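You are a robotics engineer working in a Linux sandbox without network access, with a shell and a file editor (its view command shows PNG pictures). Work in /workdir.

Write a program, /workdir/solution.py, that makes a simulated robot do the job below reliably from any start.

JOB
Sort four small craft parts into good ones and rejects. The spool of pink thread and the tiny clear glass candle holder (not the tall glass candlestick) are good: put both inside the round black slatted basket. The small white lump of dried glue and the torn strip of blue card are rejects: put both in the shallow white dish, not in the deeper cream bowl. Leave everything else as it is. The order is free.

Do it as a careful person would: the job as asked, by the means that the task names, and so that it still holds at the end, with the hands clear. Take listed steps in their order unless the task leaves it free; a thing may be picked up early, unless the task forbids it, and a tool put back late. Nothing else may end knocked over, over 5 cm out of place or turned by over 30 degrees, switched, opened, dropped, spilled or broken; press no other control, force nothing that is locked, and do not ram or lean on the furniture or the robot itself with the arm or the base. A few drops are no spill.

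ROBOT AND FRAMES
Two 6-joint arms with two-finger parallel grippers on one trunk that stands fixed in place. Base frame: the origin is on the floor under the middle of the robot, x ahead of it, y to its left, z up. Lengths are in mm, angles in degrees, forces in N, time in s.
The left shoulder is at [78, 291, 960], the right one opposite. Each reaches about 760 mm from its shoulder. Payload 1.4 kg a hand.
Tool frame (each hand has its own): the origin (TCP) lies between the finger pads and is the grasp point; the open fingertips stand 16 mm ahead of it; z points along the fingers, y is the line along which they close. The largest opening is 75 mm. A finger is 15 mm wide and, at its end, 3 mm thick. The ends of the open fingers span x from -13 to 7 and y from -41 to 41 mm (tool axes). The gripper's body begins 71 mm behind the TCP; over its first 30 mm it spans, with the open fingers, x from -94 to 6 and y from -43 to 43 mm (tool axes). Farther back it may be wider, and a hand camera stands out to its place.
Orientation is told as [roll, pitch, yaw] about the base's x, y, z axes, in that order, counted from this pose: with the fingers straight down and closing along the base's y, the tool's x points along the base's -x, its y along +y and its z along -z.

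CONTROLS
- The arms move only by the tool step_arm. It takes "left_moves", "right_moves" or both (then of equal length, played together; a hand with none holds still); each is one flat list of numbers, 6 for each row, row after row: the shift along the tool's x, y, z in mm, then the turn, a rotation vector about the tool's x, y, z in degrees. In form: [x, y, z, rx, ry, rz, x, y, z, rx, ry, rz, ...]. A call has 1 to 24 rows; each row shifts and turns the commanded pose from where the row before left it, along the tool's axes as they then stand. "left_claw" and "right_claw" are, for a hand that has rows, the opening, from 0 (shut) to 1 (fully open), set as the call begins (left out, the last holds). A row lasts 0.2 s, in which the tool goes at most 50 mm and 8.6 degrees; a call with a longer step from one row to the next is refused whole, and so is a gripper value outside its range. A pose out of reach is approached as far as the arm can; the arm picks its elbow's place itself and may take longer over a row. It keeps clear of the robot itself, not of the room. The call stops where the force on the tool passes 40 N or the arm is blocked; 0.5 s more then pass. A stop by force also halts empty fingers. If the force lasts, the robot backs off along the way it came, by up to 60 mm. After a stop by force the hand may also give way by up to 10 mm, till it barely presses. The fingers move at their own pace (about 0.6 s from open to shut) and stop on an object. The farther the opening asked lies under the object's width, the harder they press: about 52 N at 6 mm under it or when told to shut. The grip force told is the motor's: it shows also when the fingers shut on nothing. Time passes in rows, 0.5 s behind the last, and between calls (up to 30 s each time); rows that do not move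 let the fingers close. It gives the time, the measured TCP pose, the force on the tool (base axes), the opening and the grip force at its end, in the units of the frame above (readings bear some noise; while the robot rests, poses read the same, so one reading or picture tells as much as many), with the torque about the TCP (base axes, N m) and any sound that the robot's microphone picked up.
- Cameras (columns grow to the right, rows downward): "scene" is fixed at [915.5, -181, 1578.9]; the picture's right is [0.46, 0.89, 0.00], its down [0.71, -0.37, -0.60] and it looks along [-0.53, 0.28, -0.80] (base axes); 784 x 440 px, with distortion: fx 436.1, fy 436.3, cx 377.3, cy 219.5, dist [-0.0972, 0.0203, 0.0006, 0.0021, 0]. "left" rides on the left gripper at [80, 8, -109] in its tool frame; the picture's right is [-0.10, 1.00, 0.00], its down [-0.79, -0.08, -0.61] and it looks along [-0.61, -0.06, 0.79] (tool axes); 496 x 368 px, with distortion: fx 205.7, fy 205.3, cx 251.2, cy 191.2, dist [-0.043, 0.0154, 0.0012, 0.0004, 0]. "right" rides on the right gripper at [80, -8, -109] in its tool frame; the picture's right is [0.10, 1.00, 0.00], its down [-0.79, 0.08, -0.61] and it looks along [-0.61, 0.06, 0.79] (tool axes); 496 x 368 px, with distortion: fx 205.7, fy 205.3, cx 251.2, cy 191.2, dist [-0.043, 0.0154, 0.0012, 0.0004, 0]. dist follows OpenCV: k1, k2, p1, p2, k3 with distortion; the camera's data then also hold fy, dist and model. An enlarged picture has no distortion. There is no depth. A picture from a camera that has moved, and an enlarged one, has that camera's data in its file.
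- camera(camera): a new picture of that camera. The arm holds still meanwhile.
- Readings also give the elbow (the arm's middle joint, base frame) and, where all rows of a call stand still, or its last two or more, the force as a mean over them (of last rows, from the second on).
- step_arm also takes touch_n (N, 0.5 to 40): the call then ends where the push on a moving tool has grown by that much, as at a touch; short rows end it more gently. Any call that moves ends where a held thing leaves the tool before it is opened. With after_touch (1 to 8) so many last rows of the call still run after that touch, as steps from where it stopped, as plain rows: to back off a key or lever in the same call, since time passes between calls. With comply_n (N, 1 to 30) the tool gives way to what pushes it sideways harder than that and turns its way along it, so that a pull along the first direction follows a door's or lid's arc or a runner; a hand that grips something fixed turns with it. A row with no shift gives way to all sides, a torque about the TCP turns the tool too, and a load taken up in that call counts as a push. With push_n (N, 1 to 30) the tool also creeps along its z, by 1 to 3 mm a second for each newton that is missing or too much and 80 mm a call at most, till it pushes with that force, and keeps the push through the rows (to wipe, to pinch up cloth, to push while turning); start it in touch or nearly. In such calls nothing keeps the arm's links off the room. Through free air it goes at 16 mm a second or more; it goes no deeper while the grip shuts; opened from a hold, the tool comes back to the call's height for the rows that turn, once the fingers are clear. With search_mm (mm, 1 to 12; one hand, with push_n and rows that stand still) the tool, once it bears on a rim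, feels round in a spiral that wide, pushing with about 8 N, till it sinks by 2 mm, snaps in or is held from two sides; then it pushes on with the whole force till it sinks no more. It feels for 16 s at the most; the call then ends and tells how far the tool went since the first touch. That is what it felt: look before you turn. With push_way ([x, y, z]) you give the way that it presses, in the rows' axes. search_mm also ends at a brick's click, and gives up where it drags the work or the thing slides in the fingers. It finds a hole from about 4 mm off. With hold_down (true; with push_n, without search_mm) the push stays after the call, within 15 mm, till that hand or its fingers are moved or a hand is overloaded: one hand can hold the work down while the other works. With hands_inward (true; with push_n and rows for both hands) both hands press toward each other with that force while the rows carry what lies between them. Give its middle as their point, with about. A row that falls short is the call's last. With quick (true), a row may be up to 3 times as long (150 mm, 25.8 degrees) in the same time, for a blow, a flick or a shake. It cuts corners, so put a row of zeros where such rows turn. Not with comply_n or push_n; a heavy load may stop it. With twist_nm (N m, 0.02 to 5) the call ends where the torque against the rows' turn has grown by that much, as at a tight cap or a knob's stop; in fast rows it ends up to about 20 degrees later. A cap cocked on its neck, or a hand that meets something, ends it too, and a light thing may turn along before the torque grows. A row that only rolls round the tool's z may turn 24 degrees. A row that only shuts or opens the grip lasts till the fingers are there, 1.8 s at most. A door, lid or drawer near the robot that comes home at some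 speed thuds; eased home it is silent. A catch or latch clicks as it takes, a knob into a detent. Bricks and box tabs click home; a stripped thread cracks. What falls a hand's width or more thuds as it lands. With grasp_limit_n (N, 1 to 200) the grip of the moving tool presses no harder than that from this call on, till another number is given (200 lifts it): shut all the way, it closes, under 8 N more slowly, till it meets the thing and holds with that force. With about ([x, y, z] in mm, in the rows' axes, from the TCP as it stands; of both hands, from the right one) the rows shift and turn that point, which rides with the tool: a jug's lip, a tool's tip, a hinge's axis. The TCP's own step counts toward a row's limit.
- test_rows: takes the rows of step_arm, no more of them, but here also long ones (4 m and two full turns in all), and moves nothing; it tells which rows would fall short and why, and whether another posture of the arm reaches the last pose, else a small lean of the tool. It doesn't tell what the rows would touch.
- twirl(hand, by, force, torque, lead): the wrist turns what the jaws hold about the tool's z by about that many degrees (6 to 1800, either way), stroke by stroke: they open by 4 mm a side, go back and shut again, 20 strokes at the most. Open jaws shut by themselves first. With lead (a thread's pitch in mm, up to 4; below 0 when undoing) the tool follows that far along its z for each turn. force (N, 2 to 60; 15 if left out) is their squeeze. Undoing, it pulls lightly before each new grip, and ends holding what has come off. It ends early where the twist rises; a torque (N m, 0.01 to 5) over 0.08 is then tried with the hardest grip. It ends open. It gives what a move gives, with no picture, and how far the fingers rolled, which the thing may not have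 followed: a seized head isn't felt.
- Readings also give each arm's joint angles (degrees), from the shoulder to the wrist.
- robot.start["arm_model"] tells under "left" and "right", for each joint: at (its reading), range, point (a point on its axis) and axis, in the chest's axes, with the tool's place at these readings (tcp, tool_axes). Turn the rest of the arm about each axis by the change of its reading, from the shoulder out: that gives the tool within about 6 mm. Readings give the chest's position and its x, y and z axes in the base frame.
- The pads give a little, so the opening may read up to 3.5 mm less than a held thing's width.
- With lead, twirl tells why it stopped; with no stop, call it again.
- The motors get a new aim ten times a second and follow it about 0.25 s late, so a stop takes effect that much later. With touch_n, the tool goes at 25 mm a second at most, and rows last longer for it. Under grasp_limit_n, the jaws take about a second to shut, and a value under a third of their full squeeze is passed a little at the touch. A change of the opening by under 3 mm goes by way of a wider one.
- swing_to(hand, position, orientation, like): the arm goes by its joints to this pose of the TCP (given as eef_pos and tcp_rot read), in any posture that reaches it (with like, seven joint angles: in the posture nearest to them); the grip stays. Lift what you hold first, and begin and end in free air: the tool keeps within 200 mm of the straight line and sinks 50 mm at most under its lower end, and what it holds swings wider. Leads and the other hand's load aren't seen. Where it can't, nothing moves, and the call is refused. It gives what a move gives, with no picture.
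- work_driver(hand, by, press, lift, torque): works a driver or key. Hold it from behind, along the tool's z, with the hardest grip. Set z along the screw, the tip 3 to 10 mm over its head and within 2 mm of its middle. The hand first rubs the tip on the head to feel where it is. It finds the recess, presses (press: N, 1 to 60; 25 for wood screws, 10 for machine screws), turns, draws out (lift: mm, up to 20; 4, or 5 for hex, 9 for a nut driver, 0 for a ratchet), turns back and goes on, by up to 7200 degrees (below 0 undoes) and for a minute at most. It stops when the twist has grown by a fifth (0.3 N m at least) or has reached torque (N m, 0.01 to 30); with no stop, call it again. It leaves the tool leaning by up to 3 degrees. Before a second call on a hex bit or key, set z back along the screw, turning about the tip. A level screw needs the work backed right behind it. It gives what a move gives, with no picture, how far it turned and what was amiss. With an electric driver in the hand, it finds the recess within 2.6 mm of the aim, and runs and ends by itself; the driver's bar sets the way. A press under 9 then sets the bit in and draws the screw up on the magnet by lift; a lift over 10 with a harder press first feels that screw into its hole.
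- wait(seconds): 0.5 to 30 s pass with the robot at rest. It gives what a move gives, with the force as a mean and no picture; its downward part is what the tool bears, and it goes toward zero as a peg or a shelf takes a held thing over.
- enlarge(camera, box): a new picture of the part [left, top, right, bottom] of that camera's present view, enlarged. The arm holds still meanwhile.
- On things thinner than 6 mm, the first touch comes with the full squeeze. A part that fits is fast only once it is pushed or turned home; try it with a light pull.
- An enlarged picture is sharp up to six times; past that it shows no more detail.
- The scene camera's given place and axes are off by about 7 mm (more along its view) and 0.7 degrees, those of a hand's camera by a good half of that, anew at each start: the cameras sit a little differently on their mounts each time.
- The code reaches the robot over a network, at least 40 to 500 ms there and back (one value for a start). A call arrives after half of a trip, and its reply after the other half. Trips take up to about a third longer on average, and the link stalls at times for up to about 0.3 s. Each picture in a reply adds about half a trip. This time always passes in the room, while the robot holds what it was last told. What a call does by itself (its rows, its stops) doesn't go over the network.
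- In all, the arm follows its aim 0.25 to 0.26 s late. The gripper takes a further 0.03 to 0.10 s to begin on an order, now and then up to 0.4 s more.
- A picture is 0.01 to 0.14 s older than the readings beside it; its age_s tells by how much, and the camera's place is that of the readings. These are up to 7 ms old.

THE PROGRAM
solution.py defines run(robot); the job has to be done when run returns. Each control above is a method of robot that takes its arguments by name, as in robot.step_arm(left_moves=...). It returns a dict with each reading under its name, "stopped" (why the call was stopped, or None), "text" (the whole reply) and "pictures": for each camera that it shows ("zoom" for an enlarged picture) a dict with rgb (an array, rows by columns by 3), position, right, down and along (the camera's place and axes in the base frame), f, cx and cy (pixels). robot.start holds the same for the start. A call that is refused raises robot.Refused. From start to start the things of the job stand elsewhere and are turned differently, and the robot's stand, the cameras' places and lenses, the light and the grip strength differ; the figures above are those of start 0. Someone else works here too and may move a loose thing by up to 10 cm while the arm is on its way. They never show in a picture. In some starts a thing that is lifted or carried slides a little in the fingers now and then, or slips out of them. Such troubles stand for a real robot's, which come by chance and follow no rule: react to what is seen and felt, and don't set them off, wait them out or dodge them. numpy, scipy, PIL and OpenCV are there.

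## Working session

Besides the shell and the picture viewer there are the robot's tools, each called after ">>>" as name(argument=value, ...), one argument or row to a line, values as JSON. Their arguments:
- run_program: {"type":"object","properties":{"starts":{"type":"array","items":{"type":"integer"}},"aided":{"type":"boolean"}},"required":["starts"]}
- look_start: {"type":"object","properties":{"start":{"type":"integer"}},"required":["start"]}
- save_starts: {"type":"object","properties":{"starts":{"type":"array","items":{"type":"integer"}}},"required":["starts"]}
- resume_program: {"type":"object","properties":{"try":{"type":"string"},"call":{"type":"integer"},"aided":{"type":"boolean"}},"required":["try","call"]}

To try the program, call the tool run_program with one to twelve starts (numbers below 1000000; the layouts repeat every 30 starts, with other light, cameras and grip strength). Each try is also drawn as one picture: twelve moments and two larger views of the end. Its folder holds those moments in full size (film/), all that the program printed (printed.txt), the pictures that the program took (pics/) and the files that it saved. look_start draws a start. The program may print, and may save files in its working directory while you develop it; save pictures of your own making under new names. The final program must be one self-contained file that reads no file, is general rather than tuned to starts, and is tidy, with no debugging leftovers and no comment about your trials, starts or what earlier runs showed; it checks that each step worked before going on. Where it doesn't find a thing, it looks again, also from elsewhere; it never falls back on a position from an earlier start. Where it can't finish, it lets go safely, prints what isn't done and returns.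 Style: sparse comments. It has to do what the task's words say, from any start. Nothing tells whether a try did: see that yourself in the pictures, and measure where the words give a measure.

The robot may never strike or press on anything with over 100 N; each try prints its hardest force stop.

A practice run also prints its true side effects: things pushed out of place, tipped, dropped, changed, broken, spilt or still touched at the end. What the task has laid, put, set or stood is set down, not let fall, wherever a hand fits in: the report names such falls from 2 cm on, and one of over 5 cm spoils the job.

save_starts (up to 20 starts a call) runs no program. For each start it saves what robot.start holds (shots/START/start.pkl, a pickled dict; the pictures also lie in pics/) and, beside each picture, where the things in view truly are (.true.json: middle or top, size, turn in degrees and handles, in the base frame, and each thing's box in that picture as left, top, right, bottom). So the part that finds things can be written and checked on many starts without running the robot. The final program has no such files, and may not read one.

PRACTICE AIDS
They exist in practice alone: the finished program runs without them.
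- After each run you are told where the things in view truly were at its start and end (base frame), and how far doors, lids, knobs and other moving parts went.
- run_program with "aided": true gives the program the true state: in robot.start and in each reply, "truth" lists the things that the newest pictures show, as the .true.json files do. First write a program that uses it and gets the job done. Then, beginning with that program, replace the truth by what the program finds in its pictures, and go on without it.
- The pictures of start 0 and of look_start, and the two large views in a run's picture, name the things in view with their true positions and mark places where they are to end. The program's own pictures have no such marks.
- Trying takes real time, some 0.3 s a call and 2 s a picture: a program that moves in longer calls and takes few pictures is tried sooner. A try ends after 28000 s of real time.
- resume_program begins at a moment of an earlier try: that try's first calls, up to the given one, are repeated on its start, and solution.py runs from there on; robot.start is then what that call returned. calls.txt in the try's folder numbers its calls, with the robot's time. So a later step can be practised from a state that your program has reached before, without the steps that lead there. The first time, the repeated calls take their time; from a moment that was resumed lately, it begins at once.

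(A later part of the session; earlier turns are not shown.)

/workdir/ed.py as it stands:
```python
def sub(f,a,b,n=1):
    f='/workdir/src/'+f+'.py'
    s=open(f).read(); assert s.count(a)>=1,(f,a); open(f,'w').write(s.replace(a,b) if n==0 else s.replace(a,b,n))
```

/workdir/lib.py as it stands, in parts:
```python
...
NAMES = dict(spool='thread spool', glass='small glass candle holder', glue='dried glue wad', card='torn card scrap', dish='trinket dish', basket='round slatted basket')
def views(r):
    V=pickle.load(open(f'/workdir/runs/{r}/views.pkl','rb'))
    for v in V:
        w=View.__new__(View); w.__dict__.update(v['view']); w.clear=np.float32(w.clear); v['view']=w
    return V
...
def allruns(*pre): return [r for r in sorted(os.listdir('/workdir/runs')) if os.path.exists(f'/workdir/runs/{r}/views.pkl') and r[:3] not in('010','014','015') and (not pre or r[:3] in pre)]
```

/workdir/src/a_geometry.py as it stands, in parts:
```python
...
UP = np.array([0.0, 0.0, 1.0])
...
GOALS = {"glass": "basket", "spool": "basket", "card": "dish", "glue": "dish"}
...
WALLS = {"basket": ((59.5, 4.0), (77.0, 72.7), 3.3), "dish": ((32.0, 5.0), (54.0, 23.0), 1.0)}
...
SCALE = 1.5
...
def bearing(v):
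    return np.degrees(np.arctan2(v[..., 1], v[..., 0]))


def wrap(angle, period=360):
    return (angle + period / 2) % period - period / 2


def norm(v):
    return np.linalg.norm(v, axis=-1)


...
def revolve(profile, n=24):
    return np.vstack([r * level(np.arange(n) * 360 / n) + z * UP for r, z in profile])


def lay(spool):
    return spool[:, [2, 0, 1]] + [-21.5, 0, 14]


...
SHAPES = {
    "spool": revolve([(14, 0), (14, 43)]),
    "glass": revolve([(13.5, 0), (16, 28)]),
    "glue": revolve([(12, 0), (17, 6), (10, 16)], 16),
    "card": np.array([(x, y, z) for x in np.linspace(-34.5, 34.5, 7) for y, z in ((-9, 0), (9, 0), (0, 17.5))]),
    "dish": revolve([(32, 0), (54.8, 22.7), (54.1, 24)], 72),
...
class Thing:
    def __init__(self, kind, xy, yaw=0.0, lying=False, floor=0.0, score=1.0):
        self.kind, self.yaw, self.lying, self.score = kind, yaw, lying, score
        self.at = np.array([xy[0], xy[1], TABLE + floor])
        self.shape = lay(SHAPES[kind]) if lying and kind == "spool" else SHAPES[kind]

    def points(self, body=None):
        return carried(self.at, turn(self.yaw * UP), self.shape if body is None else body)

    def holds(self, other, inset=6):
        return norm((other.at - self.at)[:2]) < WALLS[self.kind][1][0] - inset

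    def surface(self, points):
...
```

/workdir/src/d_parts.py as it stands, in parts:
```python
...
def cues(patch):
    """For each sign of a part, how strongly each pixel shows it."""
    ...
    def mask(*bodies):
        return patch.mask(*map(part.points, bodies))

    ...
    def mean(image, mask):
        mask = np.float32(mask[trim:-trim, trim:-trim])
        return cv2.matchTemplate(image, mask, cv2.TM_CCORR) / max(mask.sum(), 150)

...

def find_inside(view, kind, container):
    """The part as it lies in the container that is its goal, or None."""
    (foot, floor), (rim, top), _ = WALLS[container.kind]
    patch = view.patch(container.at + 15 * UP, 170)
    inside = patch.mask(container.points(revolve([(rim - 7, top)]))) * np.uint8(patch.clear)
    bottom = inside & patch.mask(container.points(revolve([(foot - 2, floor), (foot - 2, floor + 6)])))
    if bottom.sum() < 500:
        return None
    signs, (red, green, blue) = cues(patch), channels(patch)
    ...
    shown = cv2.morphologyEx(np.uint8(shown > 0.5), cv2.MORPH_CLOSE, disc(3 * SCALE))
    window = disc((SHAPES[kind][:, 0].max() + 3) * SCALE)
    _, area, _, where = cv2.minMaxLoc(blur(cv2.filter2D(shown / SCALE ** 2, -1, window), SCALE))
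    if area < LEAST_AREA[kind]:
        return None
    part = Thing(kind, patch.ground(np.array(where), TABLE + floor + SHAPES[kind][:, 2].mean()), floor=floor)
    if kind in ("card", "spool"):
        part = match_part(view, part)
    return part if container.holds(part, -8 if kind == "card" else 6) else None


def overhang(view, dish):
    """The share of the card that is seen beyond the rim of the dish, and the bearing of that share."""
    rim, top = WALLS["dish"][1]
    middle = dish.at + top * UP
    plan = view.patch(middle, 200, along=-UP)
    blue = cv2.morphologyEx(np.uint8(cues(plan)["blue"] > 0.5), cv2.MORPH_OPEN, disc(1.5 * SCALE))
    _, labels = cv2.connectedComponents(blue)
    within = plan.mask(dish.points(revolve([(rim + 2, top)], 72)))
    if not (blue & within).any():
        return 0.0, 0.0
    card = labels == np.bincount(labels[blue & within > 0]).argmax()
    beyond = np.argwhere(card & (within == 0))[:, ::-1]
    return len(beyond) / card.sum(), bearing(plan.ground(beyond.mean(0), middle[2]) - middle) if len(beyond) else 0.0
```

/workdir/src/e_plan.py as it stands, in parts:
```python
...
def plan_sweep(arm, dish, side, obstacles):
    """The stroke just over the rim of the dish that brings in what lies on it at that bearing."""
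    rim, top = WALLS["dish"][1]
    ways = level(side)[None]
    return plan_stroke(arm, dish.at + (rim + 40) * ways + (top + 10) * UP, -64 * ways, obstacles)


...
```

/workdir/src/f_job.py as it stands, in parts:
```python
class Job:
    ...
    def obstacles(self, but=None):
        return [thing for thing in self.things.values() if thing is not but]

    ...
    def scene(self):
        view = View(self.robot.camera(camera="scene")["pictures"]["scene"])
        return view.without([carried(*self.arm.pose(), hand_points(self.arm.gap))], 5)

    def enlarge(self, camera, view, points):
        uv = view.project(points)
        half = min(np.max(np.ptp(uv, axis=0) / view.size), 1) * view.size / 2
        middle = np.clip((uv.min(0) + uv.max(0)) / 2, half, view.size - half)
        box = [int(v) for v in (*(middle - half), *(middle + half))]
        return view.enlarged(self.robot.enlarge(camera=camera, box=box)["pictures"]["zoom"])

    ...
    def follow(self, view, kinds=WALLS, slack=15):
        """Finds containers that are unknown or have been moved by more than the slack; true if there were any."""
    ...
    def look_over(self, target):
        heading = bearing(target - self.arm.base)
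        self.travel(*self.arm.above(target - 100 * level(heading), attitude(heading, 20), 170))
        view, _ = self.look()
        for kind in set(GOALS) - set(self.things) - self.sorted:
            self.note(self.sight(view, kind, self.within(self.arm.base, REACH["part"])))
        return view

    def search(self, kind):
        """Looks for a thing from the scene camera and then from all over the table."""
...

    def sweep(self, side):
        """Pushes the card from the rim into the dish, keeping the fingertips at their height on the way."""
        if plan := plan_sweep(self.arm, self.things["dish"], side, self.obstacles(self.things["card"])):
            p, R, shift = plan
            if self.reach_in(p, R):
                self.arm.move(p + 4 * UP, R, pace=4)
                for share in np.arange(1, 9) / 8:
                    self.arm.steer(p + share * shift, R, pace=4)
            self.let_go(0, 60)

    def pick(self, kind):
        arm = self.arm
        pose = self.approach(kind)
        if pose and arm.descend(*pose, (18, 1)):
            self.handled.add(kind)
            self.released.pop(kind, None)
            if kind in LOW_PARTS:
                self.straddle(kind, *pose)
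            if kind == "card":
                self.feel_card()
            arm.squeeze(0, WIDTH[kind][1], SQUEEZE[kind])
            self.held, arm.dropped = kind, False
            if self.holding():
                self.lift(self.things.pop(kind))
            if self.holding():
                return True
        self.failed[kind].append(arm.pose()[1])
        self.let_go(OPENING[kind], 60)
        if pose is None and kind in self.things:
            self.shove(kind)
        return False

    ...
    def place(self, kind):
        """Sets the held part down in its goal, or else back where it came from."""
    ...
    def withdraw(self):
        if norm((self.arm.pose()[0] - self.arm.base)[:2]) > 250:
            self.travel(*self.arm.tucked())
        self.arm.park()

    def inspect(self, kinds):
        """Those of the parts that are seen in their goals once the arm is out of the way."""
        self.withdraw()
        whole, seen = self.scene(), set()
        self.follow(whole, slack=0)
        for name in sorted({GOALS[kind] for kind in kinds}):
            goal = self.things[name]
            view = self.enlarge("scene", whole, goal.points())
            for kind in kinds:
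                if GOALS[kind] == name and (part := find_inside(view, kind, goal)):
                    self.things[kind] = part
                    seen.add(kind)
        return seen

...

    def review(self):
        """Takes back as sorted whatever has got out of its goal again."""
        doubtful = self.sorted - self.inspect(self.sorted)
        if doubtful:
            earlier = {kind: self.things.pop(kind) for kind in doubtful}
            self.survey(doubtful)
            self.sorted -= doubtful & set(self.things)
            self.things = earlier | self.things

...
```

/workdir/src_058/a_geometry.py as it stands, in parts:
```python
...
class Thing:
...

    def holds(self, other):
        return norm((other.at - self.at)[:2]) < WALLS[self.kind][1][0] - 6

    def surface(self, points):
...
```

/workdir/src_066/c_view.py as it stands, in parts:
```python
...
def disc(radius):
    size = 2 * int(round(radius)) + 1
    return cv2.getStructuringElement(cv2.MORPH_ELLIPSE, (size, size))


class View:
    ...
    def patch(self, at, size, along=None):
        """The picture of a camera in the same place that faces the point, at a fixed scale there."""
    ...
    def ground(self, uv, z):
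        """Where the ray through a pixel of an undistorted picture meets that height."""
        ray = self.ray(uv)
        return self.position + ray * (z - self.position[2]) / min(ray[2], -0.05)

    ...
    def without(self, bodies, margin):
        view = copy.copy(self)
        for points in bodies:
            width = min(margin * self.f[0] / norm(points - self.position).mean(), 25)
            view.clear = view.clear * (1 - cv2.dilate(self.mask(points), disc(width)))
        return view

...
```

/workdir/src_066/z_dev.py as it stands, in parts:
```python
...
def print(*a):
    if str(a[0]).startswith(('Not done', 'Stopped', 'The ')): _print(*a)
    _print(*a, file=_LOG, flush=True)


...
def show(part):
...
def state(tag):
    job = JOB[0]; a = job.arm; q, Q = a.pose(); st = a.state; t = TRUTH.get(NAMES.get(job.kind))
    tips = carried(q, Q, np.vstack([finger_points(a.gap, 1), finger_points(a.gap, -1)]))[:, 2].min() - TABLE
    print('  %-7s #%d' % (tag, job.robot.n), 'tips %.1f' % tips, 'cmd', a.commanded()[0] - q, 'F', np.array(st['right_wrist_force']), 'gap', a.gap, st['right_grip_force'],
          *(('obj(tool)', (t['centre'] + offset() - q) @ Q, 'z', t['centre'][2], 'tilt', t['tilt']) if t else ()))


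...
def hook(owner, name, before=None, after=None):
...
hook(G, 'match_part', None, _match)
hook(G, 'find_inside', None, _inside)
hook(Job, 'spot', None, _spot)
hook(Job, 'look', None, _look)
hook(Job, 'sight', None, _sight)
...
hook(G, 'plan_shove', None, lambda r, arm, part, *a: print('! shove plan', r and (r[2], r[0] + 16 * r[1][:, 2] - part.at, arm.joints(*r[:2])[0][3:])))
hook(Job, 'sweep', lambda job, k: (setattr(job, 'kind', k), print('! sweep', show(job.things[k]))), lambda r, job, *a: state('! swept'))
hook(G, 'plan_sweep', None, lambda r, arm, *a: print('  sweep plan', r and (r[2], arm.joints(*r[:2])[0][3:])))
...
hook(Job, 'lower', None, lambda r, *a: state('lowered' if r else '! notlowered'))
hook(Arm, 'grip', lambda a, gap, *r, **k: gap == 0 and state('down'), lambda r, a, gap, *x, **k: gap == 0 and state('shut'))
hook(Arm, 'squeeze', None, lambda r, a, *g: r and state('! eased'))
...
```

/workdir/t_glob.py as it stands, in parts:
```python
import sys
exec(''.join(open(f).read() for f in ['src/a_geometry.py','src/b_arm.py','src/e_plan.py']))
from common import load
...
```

```bash
cd /workdir && python3 - <<'E'
from ed import sub
sub('a_geometry', '''    def holds(self, other, inset=6):
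        return norm((other.at - self.at)[:2]) < WALLS[self.kind][1][0] - inset
''', '''    def holds(self, other):
        return norm((other.at - self.at)[:2]) < WALLS[self.kind][1][0] - 6
''')
sub('a_geometry', '''        self.shape = lay(SHAPES[kind]) if lying and kind == "spool" else SHAPES[kind]
''', '''        self.shape = lay(SHAPES[kind]) if lying and kind == "spool" else SHAPES[kind]
        self.over_rim = None
''')
s=open('src/d_parts.py').read()
s=s[:s.index('\n\ndef overhang')]
s=s.replace('''def find_inside(view''','''def overhang(view, dish):
    """The share of the card that is seen beyond the rim of the dish, and its bearing unless that is next to none."""
    rim, top = WALLS["dish"][1]
    middle = dish.at + top * UP
    plan = view.patch(middle, 200, along=-UP)
    blue = cv2.morphologyEx(np.uint8(cues(plan)["blue"] > 0.5), cv2.MORPH_OPEN, disc(1.5 * SCALE))
    _, labels = cv2.connectedComponents(blue)
    within = plan.mask(dish.points(revolve([(rim + 2, top)], 72))) > 0
    card = labels == np.bincount(labels[within], blue[within]).argmax()
    beyond = np.argwhere(card & ~within)[:, ::-1]
    share = len(beyond) / card.sum()
    return share, bearing(plan.ground(beyond.mean(0), middle[2]) - middle) if share > 0.05 else None


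def find_inside(view''').replace('''    return part if container.holds(part, -8 if kind == "card" else 6) else None''','''    if kind == "card":
        share, part.over_rim = overhang(view, container)
        return part if share < 0.5 else None
    return part if container.holds(part) else None''')
open('src/d_parts.py','w').write(s)
s=open('src/f_job.py').read()
a=s.index('    def inspect'); b=s.index('    def review')
s=s[:a]+'''    def shows_in_goal(self, camera, view, kind):
        goal = self.things[GOALS[kind]]
        if kind == "card":
            view = view.without([self.things["basket"].points()], 3)
        close = self.enlarge(camera, view, goal.points(revolve([(100, 24)]) if kind == "card" else None))
        if part := find_inside(close, kind, goal):
            self.things[kind] = part
        return part is not None

    def inspect(self, kinds):
        """Those of the parts that are seen in their goals once the arm is out of the way."""
        self.withdraw()
        whole = self.scene()
        self.follow(whole, slack=0)
        return {kind for kind in sorted(kinds) if self.shows_in_goal("scene", whole, kind)}

    def peer(self, kind):
        """Looks into the goal from close by; true if the part is there."""
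        return self.shows_in_goal("right", self.look_over(self.things[GOALS[kind]].at), kind)

    def arrived(self, kind):
        """Whether the part is seen in its goal; a card with one end on the rim is swept in on the way."""
        for sweeps_left in (2, 1, 0):
            self.things.pop(kind, None)
            if not (self.inspect([kind]) or kind in self.released and self.peer(kind)):
                return False
            if self.things[kind].over_rim is None or not sweeps_left:
                return True
            self.sweep(self.things[kind])

    def account_for(self, kind):
        """Whether a part that is nowhere on the table has got into its goal. Only the card always shows there."""
        if kind not in self.released or kind == "card":
            return kind in self.handled and self.peer(kind)
        print(f"The {kind} was let go in the {GOALS[kind]}, but could not be made out there.")
        self.things[kind] = self.released[kind]
        return True

    def sort(self, kind):
        """Brings one part to its goal; true once it is there."""
        for _ in range(3):
            if not self.search(kind):
                return self.account_for(kind)
            if self.pick(kind):
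                self.place(kind)
            if self.arrived(kind):
                return True
        return False

'''+s[b:]
s=s.replace('''    def sweep(self, side):''','''    def sweep(self, card):''').replace('''plan_sweep(self.arm, self.things["dish"], side, self.obstacles(self.things["card"]))''','''plan_sweep(self.arm, self.things["dish"], card.over_rim, self.obstacles(card))''')
open('src/f_job.py','w').write(s)
sub('z_dev', '''lambda job, k: (setattr(job, 'kind', k), print('! sweep', show(job.things[k])))''', '''lambda job, k: (setattr(job, 'kind', 'card'), print('! sweep', round(k.over_rim)))''')
sub('z_dev', '''hook(G, 'find_inside', None, _inside)''', '''hook(G, 'find_inside', None, _inside)
hook(G, 'overhang', None, lambda r, *a: print('! share %.2f' % r[0]) if r[0] > 0.01 else None)
hook(Arm, 'ease', None, lambda r, a, *w: w or state('! flap'))''')
sub('z_dev', '''hook(Arm, 'grip', lambda a, gap, *r, **k: gap == 0 and state('down'), lambda r, a, gap, *x, **k: gap == 0 and state('shut'))''', '''hook(Arm, 'grip', None, lambda r, a, gap, *x, **k: gap < 9.5 and state('shut'))''')
E
python3 build.py; cat lib.py | head -30; cat > t_over.py <<'E'
from lib import *
for r in allruns('063','064','065','066','041','047','052'):
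    o=[]
    for v in views(r):
        if v['args']!=('card',) or v['tag']!='inside': continue
        T=v['truth'][NAMES['card']]; D=v['truth'][NAMES['dish']]; d=np.array(T['centre'])-D['centre']
        if norm(d[:2])>70: continue
        dish=Thing('dish',v['things']['dish'][0]); s,b=overhang(v['view'],dish)
        o.append('r%d%s:%.2f%s'%(norm(d[:2]),'h' if v['view'].position[2]<1200 else '',s,'' if b is None else '(%d)'%wrap(b-bearing(d))))
    print(r.split('/')[-1],*o[:7],end=' | ')
E
python3 t_over.py
```

```text
1531 lines
import glob,pickle,sys,time
exec(''.join(open(f).read() for f in sorted(glob.glob('/workdir/src/*.py')) if 'z_dev' not in f))
np.set_printoptions(precision=1, suppress=True, linewidth=220, legacy='1.25')
NAMES = dict(spool='thread spool', glass='small glass candle holder', glue='dried glue wad', card='torn card scrap', dish='trinket dish', basket='round slatted basket')
def views(r):
    V=pickle.load(open(f'/workdir/runs/{r}/views.pkl','rb'))
    for v in V:
        w=View.__new__(View); w.__dict__.update(v['view']); w.clear=np.float32(w.clear); v['view']=w
    return V
import os
def allruns(*pre): return [r for r in sorted(os.listdir('/workdir/runs')) if os.path.exists(f'/workdir/runs/{r}/views.pkl') and r[:3] not in('010','014','015') and (not pre or r[:3] in pre)]
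041_start458 r5:0.00 r7:0.00 | 041_start461 r8:0.00 | 041_start466 r4:0.00 | 041_start469 r14:0.00 | 041_start472 r12:0.00 | 041_start474 r7:0.00 r10:0.00 | 041_start475 r4:0.00 | 041_start477 r60:0.75(49) r51:0.58(-28) r51:0.59(-28) r52:0.61(-28) r46:0.71(-31) r46:0.71(-31) r62:0.75(158) | 041_start478 r10:0.00 r9:0.00 | 041_start479 r5:0.00 r2:0.00 | 047_start3021 r3:0.00 r6:0.00 | 047_start3023 r1:0.00 r1:0.00 | 052_start4022 r1:0.00 r0:0.00 | 063_start5016 r56:0.49(-18) r56h:0.40(18) r56h:0.40(17) r55h:0.41(14) r55h:0.40(15) r55h:0.35(17) r55h:0.38(14) | 064_start5016 r38:0.09(18) | 065_start330 r7:0.00 | 065_start331 r6:0.00 | 065_start332 r7:0.00 | 065_start333 r7:0.00 | 065_start334 r1:0.00 | 065_start335 r12:0.00 | 065_start336 r7:0.00 | 065_start337 r7:0.00 | 065_start338 r12:0.00 | 065_start339 r4:0.00 | 065_start340 r5:0.00 | 065_start341 r10:0.00 | 066_start342 r66:0.75(-177) r64:0.75(-169) | 066_start343 r9:0.00 | 066_start344 | 066_start345 | 066_start346 r67:0.75(67) r7:0.00 | 066_start347 r2:0.00 | 066_start348 r65:0.45(7) r2:0.00 | 066_start349 r30:0.02 | 066_start350 r29:0.10(0) | 066_start351 r38:0.08(-2) | 066_start352 | 066_start353 r34:0.14(-2) | 
```

```bash
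cd /workdir && sed -i 's/if share > 0.05 else None/if share > 0.03 else None/; s/return part if share < 0.5 else None/return part if share < 0.45 else None/' src/d_parts.py && python3 build.py r_drop.py && awk 'length>120{print FILENAME": "FNR}' src/[a-f]*.py; cat > bb.sh <<'E'
python3 brief.py "$@" | sed -e 's/ over\( over\)*/ over*/g' -e 's/! not inside card none/!ni/g' -e 's/\( nudge#[0-9]*\)\( nudge#[0-9]*\)*/\1/g' -e 's/ tips [^!]* tilt [0-9]*//g' -e 's/ (array([^)]*), array([^)]*), array([^)]*))//' | cut -c1-700
E
```

```text
1555 lines
```

>>> run_program(
  starts=[342,343,344,345,346,348,349,350,351,352,353,354],
  aided=true,
)

```text
start 342: the program ran to its end; ended at 344 s after 189 calls; force stops 0; side effects: none; picture: runs/067_start342/film.png
truly, at the start (base frame, mm): thread spool middle [453.0, -29.0, 771.0], turned -110.0 degrees; round slatted basket middle [708.0, -121.0, 788.0], turned -35.0 degrees; small glass candle holder middle [500.0, 26.0, 764.0], turned -4.0 degrees; dried glue wad middle [418.0, 84.0, 756.0], turned 178.0 degrees; trinket dish middle [579.0, 84.0, 762.0], turned -36.0 degrees; torn card scrap middle [460.0, -96.0, 759.0], turned 24.0 degrees; ring light middle [549.0, 286.0, 955.0], turned -45.0 degrees; ring light key middle [528.0, 274.0, 772.0], slid to -0.0 (shut 0.0, open 2.0); eraser middle [589.0, -196.0, 756.0], turned -45.0 degrees
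truly, at the end (base frame, mm): thread spool middle [453.0, -29.0, 771.0], turned -110.0 degrees; round slatted basket middle [708.0, -121.0, 788.0], turned -35.0 degrees; small glass candle holder middle [500.0, 26.0, 764.0], turned -4.0 degrees; dried glue wad middle [418.0, 84.0, 756.0], turned 178.0 degrees; trinket dish middle [579.0, 85.0, 762.0], turned -37.0 degrees; torn card scrap middle [589.0, 76.0, 768.0], turned 36.0 degrees; glued vase middle [290.0, 613.0, 802.0], turned -45.0 degrees; glue dish middle [176.0, 719.0, 763.0], turned -26.0 degrees; shallow plastic tub middle [309.0, 633.0, 777.0], turned -28.0 degrees; silver glitter jar lid middle [168.0, 834.0, 866.0], turned -45.0 degrees; flat glue brush middle [22.0, 810.0, 756.0], turned -53.0 degrees; silver glitter jar middle [168.0, 834.0, 811.0], turned -45.0 degrees; glue bottle lid middle [95.0, 894.0, 861.0], turned 105.0 degrees; glue bottle middle [95.0, 894.0, 807.0], turned 105.0 degrees; tall glass candlestick middle [260.0, 861.0, 852.0], turned -35.0 degrees
truly, parts that move: ring light key slides from 0 (shut) to 2 (open) mm: -0 at the start, -0 to -0 on the way, -0 at the end

start 343: the program ran to its end; ended at 170 s after 98 calls; force stops 0; side effects: none; picture: runs/067_start343/film.png
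truly, at the start (base frame, mm): thread spool middle [449.0, -153.0, 771.0], turned 107.0 degrees; round slatted basket middle [624.0, -33.0, 788.0], turned -45.0 degrees; small glass candle holder middle [359.0, 17.0, 764.0], turned 135.0 degrees; dried glue wad middle [309.0, 146.0, 756.0], turned -42.0 degrees; trinket dish middle [489.0, 99.0, 762.0], turned -127.0 degrees; torn card scrap middle [403.0, -75.0, 759.0], turned -124.0 degrees; ring light middle [479.0, 286.0, 955.0], turned -45.0 degrees; ring light key middle [457.0, 274.0, 772.0], slid to -0.0 (shut 0.0, open 2.0); wide glue brush middle [589.0, 139.0, 756.0], turned -41.0 degrees
truly, at the end (base frame, mm): thread spool middle [449.0, -153.0, 771.0], turned 107.0 degrees; round slatted basket middle [624.0, -33.0, 788.0], turned -45.0 degrees; small glass candle holder middle [359.0, 17.0, 764.0], turned 135.0 degrees; dried glue wad middle [309.0, 146.0, 756.0], turned -42.0 degrees; trinket dish middle [489.0, 99.0, 762.0], turned -127.0 degrees; torn card scrap middle [489.0, 99.0, 764.0], turned -143.0 degrees; glued vase middle [219.0, 613.0, 802.0], turned -45.0 degrees; shallow plastic tub middle [238.0, 633.0, 777.0], turned -28.0 degrees; glue dish middle [105.0, 719.0, 763.0], turned -26.0 degrees; silver glitter jar lid middle [97.0, 834.0, 866.0], turned -45.0 degrees; silver glitter jar middle [97.0, 834.0, 811.0], turned -45.0 degrees; flat glue brush middle [-49.0, 810.0, 756.0], turned -53.0 degrees; tall glass candlestick middle [190.0, 861.0, 852.0], turned -35.0 degrees; glue bottle lid middle [24.0, 894.0, 861.0], turned 105.0 degrees; tripod clamp jaw middle [396.0, 794.0, 1029.0], slid to -0.3 (shut -2.0, open 20.0); ring light middle [479.0, 286.0, 955.0], turned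 -45.0 degrees
truly, parts that move: ring light key slides from 0 (shut) to 2 (open) mm: -0 at the start, -0 to -0 on the way, -0 at the end; tripod clamp jaw slides from -2 (shut) to 20 (open) mm: -0.3 at the start, -0.3 to -0.3 on the way, -0.3 at the end

start 344: the program ran to its end; ended at 157 s after 67 calls; force stops 0; side effects: none; picture: runs/067_start344/film.png
truly, at the start (base frame, mm): thread spool middle [571.0, 16.0, 771.0], turned -138.0 degrees; round slatted basket middle [675.0, -99.0, 788.0], turned 121.0 degrees; small glass candle holder middle [432.0, 70.0, 764.0], turned 12.0 degrees; dried glue wad middle [322.0, 154.0, 756.0], turned -83.0 degrees; trinket dish middle [546.0, 115.0, 762.0], turned -45.0 degrees; torn card scrap middle [497.0, -63.0, 759.0], turned 160.0 degrees; ring light middle [549.0, 286.0, 955.0], turned -45.0 degrees; ring light key middle [528.0, 274.0, 772.0], slid to -0.0 (shut 0.0, open 2.0); eraser middle [589.0, -196.0, 756.0], turned -45.0 degrees
truly, at the end (base frame, mm): thread spool middle [571.0, 16.0, 771.0], turned -138.0 degrees; round slatted basket middle [675.0, -99.0, 788.0], turned 121.0 degrees; small glass candle holder middle [432.0, 70.0, 764.0], turned 12.0 degrees; dried glue wad middle [322.0, 154.0, 756.0], turned -83.0 degrees; trinket dish middle [546.0, 115.0, 762.0], turned -45.0 degrees; torn card scrap middle [546.0, 116.0, 767.0], turned -154.0 degrees; glued vase middle [290.0, 613.0, 802.0], turned -45.0 degrees; glue dish middle [176.0, 719.0, 763.0], turned -26.0 degrees; shallow plastic tub middle [309.0, 633.0, 777.0], turned -28.0 degrees; tall glass candlestick middle [261.0, 861.0, 852.0], turned -35.0 degrees
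truly, parts that move: ring light key slides from 0 (shut) to 2 (open) mm: -0 at the start, -0 to -0 on the way, -0 at the end

start 345: the program ran to its end; ended at 239 s after 137 calls; force stops 0; side effects: torn header on the floor; picture: runs/067_start345/film.png
truly, at the start (base frame, mm): thread spool middle [570.0, -126.0, 771.0], turned 106.0 degrees; round slatted basket middle [700.0, -202.0, 788.0], turned 117.0 degrees; small glass candle holder middle [417.0, 13.0, 764.0], turned -118.0 degrees; dried glue wad middle [329.0, 29.0, 756.0], turned 161.0 degrees; trinket dish middle [564.0, 12.0, 762.0], turned -138.0 degrees; torn card scrap middle [347.0, -91.0, 759.0], turned 142.0 degrees; ring light middle [549.0, 215.0, 955.0], turned -45.0 degrees; eraser middle [589.0, -267.0, 756.0], turned -45.0 degrees; ring light key middle [528.0, 203.0, 772.0], slid to -0.0 (shut 0.0, open 2.0)
truly, at the end (base frame, mm): thread spool middle [570.0, -126.0, 771.0], turned 106.0 degrees; round slatted basket middle [700.0, -202.0, 788.0], turned 117.0 degrees; small glass candle holder middle [417.0, 13.0, 764.0], turned -118.0 degrees; dried glue wad middle [329.0, 29.0, 756.0], turned 161.0 degrees; trinket dish middle [564.0, 12.0, 762.0], turned -138.0 degrees; torn card scrap middle [371.0, -72.0, 4.0], turned 75.0 degrees; glued vase middle [290.0, 542.0, 802.0], turned -45.0 degrees; glue dish middle [176.0, 648.0, 763.0], turned -26.0 degrees; silver glitter jar lid middle [168.0, 764.0, 866.0], turned -45.0 degrees; shallow plastic tub middle [309.0, 562.0, 777.0], turned -28.0 degrees; flat glue brush middle [22.0, 739.0, 756.0], turned -53.0 degrees; silver glitter jar middle [168.0, 764.0, 811.0], turned -45.0 degrees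; plastic offcut middle [94.0, 780.0, 751.0], turned -38.0 degrees; glue bottle middle [95.0, 823.0, 807.0], turned 105.0 degrees; tall glass candlestick middle [261.0, 790.0, 852.0], turned -35.0 degrees
truly, parts that move: ring light key slides from 0 (shut) to 2 (open) mm: -0 at the start, -0 to -0 on the way, -0 at the end
Not done: the card is not in the dish.

start 346: the program ran to its end; ended at 325 s after 169 calls; force stops 0; side effects: none; picture: runs/067_start346/film.png
truly, at the start (base frame, mm): thread spool middle [576.0, -105.0, 771.0], turned 118.0 degrees; round slatted basket middle [747.0, -146.0, 788.0], turned -171.0 degrees; small glass candle holder middle [606.0, 12.0, 764.0], turned 122.0 degrees; dried glue wad middle [330.0, 28.0, 756.0], turned -152.0 degrees; trinket dish middle [430.0, 115.0, 762.0], turned -134.0 degrees; torn card scrap middle [457.0, -128.0, 759.0], turned -40.0 degrees; ring light middle [549.0, 286.0, 955.0], turned -45.0 degrees; eraser middle [589.0, -196.0, 756.0], turned -45.0 degrees; ring light key middle [528.0, 274.0, 772.0], slid to -0.0 (shut 0.0, open 2.0)
truly, at the end (base frame, mm): thread spool middle [576.0, -105.0, 771.0], turned 118.0 degrees; round slatted basket middle [747.0, -146.0, 788.0], turned -171.0 degrees; small glass candle holder middle [606.0, 12.0, 764.0], turned 122.0 degrees; dried glue wad middle [330.0, 28.0, 756.0], turned -152.0 degrees; trinket dish middle [417.0, 129.0, 762.0], turned -140.0 degrees; torn card scrap middle [419.0, 147.0, 770.0], turned 45.0 degrees; glued vase middle [290.0, 613.0, 802.0], turned -45.0 degrees; glue dish middle [176.0, 719.0, 763.0], turned -26.0 degrees; shallow plastic tub middle [309.0, 633.0, 777.0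], turned -28.0 degrees; silver glitter jar lid middle [168.0, 834.0, 866.0], turned -45.0 degrees; flat glue brush middle [22.0, 810.0, 756.0], turned -53.0 degrees; silver glitter jar middle [168.0, 834.0, 811.0], turned -45.0 degrees; glue bottle lid middle [95.0, 894.0, 861.0], turned 105.0 degrees
truly, parts that move: ring light key slides from 0 (shut) to 2 (open) mm: -0 at the start, -0 to -0 on the way, -0 at the end

start 348: the program ran to its end; ended at 152 s after 77 calls; force stops 0; side effects: none; picture: runs/067_start348/film.png
truly, at the start (base frame, mm): thread spool middle [505.0, -212.0, 771.0], turned 147.0 degrees; round slatted basket middle [617.0, -130.0, 788.0], turned -39.0 degrees; small glass candle holder middle [497.0, -76.0, 764.0], turned -45.0 degrees; dried glue wad middle [339.0, 79.0, 756.0], turned 131.0 degrees; trinket dish middle [470.0, 47.0, 762.0], turned 101.0 degrees; torn card scrap middle [395.0, -121.0, 759.0], turned -77.0 degrees; ring light middle [549.0, 215.0, 955.0], turned -45.0 degrees
truly, at the end (base frame, mm): thread spool middle [505.0, -212.0, 771.0], turned 147.0 degrees; round slatted basket middle [617.0, -130.0, 788.0], turned -39.0 degrees; small glass candle holder middle [497.0, -76.0, 764.0], turned -45.0 degrees; dried glue wad middle [339.0, 79.0, 756.0], turned 131.0 degrees; trinket dish middle [470.0, 47.0, 762.0], turned 101.0 degrees; torn card scrap middle [468.0, 50.0, 771.0], turned -146.0 degrees; glue dish middle [176.0, 648.0, 763.0], turned -26.0 degrees; glued vase middle [290.0, 542.0, 802.0], turned -45.0 degrees; silver glitter jar lid middle [168.0, 764.0, 866.0], turned -45.0 degrees; flat glue brush middle [22.0, 739.0, 756.0], turned -53.0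 degrees; shallow plastic tub middle [309.0, 562.0, 777.0], turned -28.0 degrees; silver glitter jar middle [168.0, 764.0, 811.0], turned -45.0 degrees; glue bottle lid middle [95.0, 823.0, 861.0], turned 105.0 degrees; glue bottle middle [95.0, 823.0, 807.0], turned 105.0 degrees; tall glass candlestick middle [260.0, 790.0, 852.0], turned -35.0 degrees
truly, parts that move: ring light key slides from 0 (shut) to 2 (open) mm: -0 at the start, -0 to -0 on the way, -0 at the end; tripod clamp jaw slides from -2 (shut) to 20 (open) mm: -0.3 at the start, -0.3 to -0.3 on the way, -0.3 at the end

start 349: the program ran to its end; ended at 481 s after 227 calls; force stops 0; side effects: none; picture: runs/067_start349/film.png
truly, at the start (base frame, mm): thread spool middle [479.0, 33.0, 771.0], turned -93.0 degrees; round slatted basket middle [730.0, 2.0, 788.0], turned -45.0 degrees; small glass candle holder middle [540.0, -18.0, 764.0], turned -52.0 degrees; dried glue wad middle [371.0, 93.0, 756.0], turned -23.0 degrees; trinket dish middle [474.0, 185.0, 762.0], turned -138.0 degrees; torn card scrap middle [490.0, -66.0, 759.0], turned -178.0 degrees; ring light middle [585.0, 321.0, 955.0], turned -45.0 degrees; ring light key middle [563.0, 309.0, 772.0], slid to -0.0 (shut 0.0, open 2.0); eraser middle [624.0, -161.0, 756.0], turned -45.0 degrees
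truly, at the end (base frame, mm): thread spool middle [479.0, 33.0, 771.0], turned -93.0 degrees; round slatted basket middle [730.0, 2.0, 788.0], turned -45.0 degrees; small glass candle holder middle [540.0, -18.0, 764.0], turned -52.0 degrees; dried glue wad middle [371.0, 93.0, 756.0], turned -23.0 degrees; trinket dish middle [472.0, 186.0, 762.0], turned -141.0 degrees; torn card scrap middle [478.0, 182.0, 771.0], turned -137.0 degrees; glued vase middle [325.0, 648.0, 802.0], turned -45.0 degrees; glue dish middle [211.0, 755.0, 763.0], turned -26.0 degrees; shallow plastic tub middle [344.0, 668.0, 777.0], turned -28.0 degrees; flat glue brush middle [57.0, 845.0, 756.0], turned -53.0 degrees; silver glitter jar lid middle [203.0, 870.0, 866.0], turned -45.0 degrees; silver glitter jar middle [203.0, 870.0, 811.0], turned -45.0 degrees
truly, parts that move: ring light key slides from 0 (shut) to 2 (open) mm: -0 at the start, -0 to -0 on the way, -0 at the end

start 350: the program ran to its end; ended at 321 s after 158 calls; force stops 0; side effects: none; picture: runs/067_start350/film.png
truly, at the start (base frame, mm): thread spool middle [590.0, -39.0, 771.0], turned -83.0 degrees; round slatted basket middle [693.0, -113.0, 788.0], turned 41.0 degrees; small glass candle holder middle [470.0, 45.0, 764.0], turned -57.0 degrees; dried glue wad middle [274.0, 84.0, 756.0], turned -86.0 degrees; trinket dish middle [546.0, 115.0, 762.0], turned -45.0 degrees; torn card scrap middle [476.0, -73.0, 759.0], turned -111.0 degrees; ring light middle [549.0, 286.0, 955.0], turned -45.0 degrees; ring light key middle [528.0, 274.0, 772.0], slid to -0.0 (shut 0.0, open 2.0); eraser middle [589.0, -196.0, 756.0], turned -45.0 degrees
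truly, at the end (base frame, mm): thread spool middle [590.0, -47.0, 771.0], turned -83.0 degrees; round slatted basket middle [693.0, -113.0, 788.0], turned 41.0 degrees; small glass candle holder middle [470.0, 45.0, 764.0], turned -57.0 degrees; dried glue wad middle [274.0, 84.0, 756.0], turned -86.0 degrees; trinket dish middle [546.0, 115.0, 762.0], turned -45.0 degrees; torn card scrap middle [542.0, 122.0, 766.0], turned -139.0 degrees; glued vase middle [290.0, 613.0, 802.0], turned -45.0 degrees; shallow plastic tub middle [309.0, 633.0, 777.0], turned -28.0 degrees; silver glitter jar lid middle [168.0, 834.0, 866.0], turned -45.0 degrees; flat glue brush middle [22.0, 810.0, 756.0], turned -53.0 degrees; silver glitter jar middle [168.0, 834.0, 811.0], turned -45.0 degrees; glue bottle lid middle [95.0, 894.0, 861.0], turned 105.0 degrees; glue bottle middle [95.0, 894.0, 807.0], turned 105.0 degrees; tall glass candlestick middle [260.0, 861.0, 852.0], turned -35.0 degrees
truly, parts that move: ring light key slides from 0 (shut) to 2 (open) mm: -0 at the start, -0 to -0 on the way, -0 at the end; tripod clamp jaw slides from -2 (shut) to 20 (open) mm: -0.3 at the start, -0.3 to -0.3 on the way, -0.3 at the end

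start 351: the program ran to its end; ended at 128 s after 69 calls; force stops 0; side effects: none; picture: runs/067_start351/film.png
truly, at the start (base frame, mm): thread spool middle [661.0, 16.0, 771.0], turned 129.0 degrees; round slatted basket middle [744.0, -93.0, 788.0], turned -135.0 degrees; small glass candle holder middle [441.0, -11.0, 764.0], turned 145.0 degrees; dried glue wad middle [318.0, 147.0, 756.0], turned 169.0 degrees; trinket dish middle [464.0, 100.0, 762.0], turned -132.0 degrees; torn card scrap middle [513.0, -127.0, 759.0], turned -108.0 degrees; ring light middle [549.0, 286.0, 955.0], turned -45.0 degrees; ring light key middle [528.0, 274.0, 772.0], slid to -0.0 (shut 0.0, open 2.0); eraser middle [589.0, -196.0, 756.0], turned -45.0 degrees
truly, at the end (base frame, mm): thread spool middle [661.0, 16.0, 771.0], turned 129.0 degrees; round slatted basket middle [744.0, -93.0, 788.0], turned -135.0 degrees; small glass candle holder middle [441.0, -11.0, 764.0], turned 145.0 degrees; dried glue wad middle [318.0, 147.0, 756.0], turned 169.0 degrees; trinket dish middle [464.0, 100.0, 762.0], turned -132.0 degrees; torn card scrap middle [466.0, 101.0, 769.0], turned -64.0 degrees; glued vase middle [290.0, 613.0, 802.0], turned -45.0 degrees; glue dish middle [176.0, 719.0, 763.0], turned -26.0 degrees; shallow plastic tub middle [309.0, 633.0, 777.0], turned -28.0 degrees; silver glitter jar lid middle [168.0, 834.0, 866.0], turned -45.0 degrees; flat glue brush middle [22.0, 810.0, 756.0], turned -53.0 degrees; silver glitter jar middle [168.0, 834.0, 811.0], turned -45.0 degrees; glue bottle lid middle [95.0, 894.0, 861.0], turned 105.0 degrees
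truly, parts that move: ring light key slides from 0 (shut) to 2 (open) mm: -0 at the start, -0 to -0 on the way, -0 at the end

start 352: the program ran to its end; ended at 146 s after 82 calls; force stops 0; side effects: none; picture: runs/067_start352/film.png
truly, at the start (base frame, mm): thread spool middle [641.0, 18.0, 771.0], turned 64.0 degrees; round slatted basket middle [765.0, -34.0, 788.0], turned -45.0 degrees; small glass candle holder middle [651.0, -110.0, 764.0], turned 67.0 degrees; dried glue wad middle [392.0, 60.0, 756.0], turned -11.0 degrees; trinket dish middle [545.0, 69.0, 762.0], turned -31.0 degrees; torn card scrap middle [514.0, -33.0, 759.0], turned -54.0 degrees; ring light middle [620.0, 286.0, 955.0], turned -45.0 degrees; ring light key middle [599.0, 274.0, 772.0], slid to -0.0 (shut 0.0, open 2.0)
truly, at the end (base frame, mm): thread spool middle [641.0, 18.0, 771.0], turned 64.0 degrees; round slatted basket middle [765.0, -34.0, 788.0], turned -45.0 degrees; small glass candle holder middle [651.0, -110.0, 764.0], turned 67.0 degrees; dried glue wad middle [392.0, 60.0, 756.0], turned -11.0 degrees; trinket dish middle [545.0, 69.0, 762.0], turned -31.0 degrees; torn card scrap middle [544.0, 69.0, 769.0], turned -144.0 degrees; glue dish middle [247.0, 719.0, 763.0], turned -26.0 degrees; glued vase middle [361.0, 613.0, 802.0], turned -45.0 degrees; flat glue brush middle [93.0, 810.0, 756.0], turned -53.0 degrees; silver glitter jar lid middle [239.0, 834.0, 866.0], turned -45.0 degrees; shallow plastic tub middle [380.0, 633.0, 777.0], turned -28.0 degrees; silver glitter jar middle [239.0, 834.0, 811.0], turned -45.0 degrees; glue bottle lid middle [166.0, 894.0, 861.0], turned 105.0 degrees; plastic offcut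 middle [164.0, 851.0, 751.0], turned -38.0 degrees
truly, parts that move: ring light key slides from 0 (shut) to 2 (open) mm: -0 at the start, -0 to -0 on the way, -0 at the end

start 353: the program ran to its end; ended at 257 s after 140 calls; force stops 0; side effects: none; picture: runs/067_start353/film.png
truly, at the start (base frame, mm): thread spool middle [618.0, -113.0, 771.0], turned 47.0 degrees; round slatted basket middle [730.0, -69.0, 788.0], turned -45.0 degrees; small glass candle holder middle [601.0, -31.0, 764.0], turned -23.0 degrees; dried glue wad middle [350.0, 32.0, 756.0], turned 104.0 degrees; trinket dish middle [582.0, 80.0, 762.0], turned -45.0 degrees; torn card scrap middle [488.0, -92.0, 759.0], turned 104.0 degrees; ring light middle [585.0, 251.0, 955.0], turned -45.0 degrees; ring light key middle [564.0, 238.0, 772.0], slid to -0.0 (shut 0.0, open 2.0); eraser middle [624.0, -232.0, 756.0], turned -45.0 degrees
truly, at the end (base frame, mm): thread spool middle [618.0, -113.0, 771.0], turned 47.0 degrees; round slatted basket middle [730.0, -69.0, 788.0], turned -45.0 degrees; small glass candle holder middle [601.0, -31.0, 764.0], turned -23.0 degrees; dried glue wad middle [350.0, 32.0, 756.0], turned 104.0 degrees; trinket dish middle [583.0, 79.0, 762.0], turned -42.0 degrees; torn card scrap middle [593.0, 73.0, 767.0], turned 40.0 degrees; glued vase middle [325.0, 578.0, 802.0], turned -45.0 degrees; glue dish middle [211.0, 684.0, 763.0], turned -26.0 degrees; shallow plastic tub middle [344.0, 598.0, 777.0], turned -28.0 degrees; silver glitter jar lid middle [204.0, 799.0, 866.0], turned -45.0 degrees; flat glue brush middle [57.0, 774.0, 756.0], turned -53.0 degrees; silver glitter jar middle [204.0, 799.0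, 811.0], turned -45.0 degrees; glue bottle lid middle [131.0, 858.0, 861.0], turned 105.0 degrees; plastic offcut middle [129.0, 815.0, 751.0], turned -38.0 degrees; glue bottle middle [131.0, 858.0, 807.0], turned 105.0 degrees; tall glass candlestick middle [296.0, 825.0, 852.0], turned -35.0 degrees
truly, parts that move: ring light key slides from 0 (shut) to 2 (open) mm: -0 at the start, -0 to -0 on the way, -0 at the end

start 354: the program ran to its end; ended at 220 s after 147 calls; force stops 0; side effects: none; picture: runs/067_start354/film.png
truly, at the start (base frame, mm): thread spool middle [682.0, 11.0, 771.0], turned -100.0 degrees; round slatted basket middle [793.0, -120.0, 788.0], turned 146.0 degrees; small glass candle holder middle [453.0, 50.0, 764.0], turned -142.0 degrees; dried glue wad middle [428.0, 150.0, 756.0], turned -149.0 degrees; trinket dish middle [617.0, 115.0, 762.0], turned -45.0 degrees; torn card scrap middle [595.0, -64.0, 759.0], turned 15.0 degrees; ring light middle [620.0, 286.0, 955.0], turned -45.0 degrees; ring light key middle [599.0, 274.0, 772.0], slid to -0.0 (shut 0.0, open 2.0); eraser middle [659.0, -196.0, 756.0], turned -45.0 degrees
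truly, at the end (base frame, mm): thread spool middle [682.0, 11.0, 771.0], turned -100.0 degrees; round slatted basket middle [793.0, -120.0, 788.0], turned 146.0 degrees; small glass candle holder middle [453.0, 50.0, 764.0], turned -142.0 degrees; dried glue wad middle [428.0, 150.0, 756.0], turned -149.0 degrees; trinket dish middle [617.0, 114.0, 762.0], turned -45.0 degrees; torn card scrap middle [617.0, 114.0, 764.0], turned 18.0 degrees; glue dish middle [246.0, 719.0, 763.0], turned -26.0 degrees; glued vase middle [361.0, 613.0, 802.0], turned -45.0 degrees; flat glue brush middle [93.0, 810.0, 756.0], turned -53.0 degrees; silver glitter jar lid middle [239.0, 834.0, 866.0], turned -45.0 degrees; shallow plastic tub middle [379.0, 633.0, 777.0], turned -28.0 degrees; silver glitter jar middle [239.0, 834.0, 811.0], turned -45.0 degrees; glue bottle lid middle [166.0, 894.0, 861.0], turned 105.0 degrees
truly, parts that move: ring light key slides from 0 (shut) to 2 (open) mm: -0 at the start, -0 to -0 on the way, -0 at the end
```

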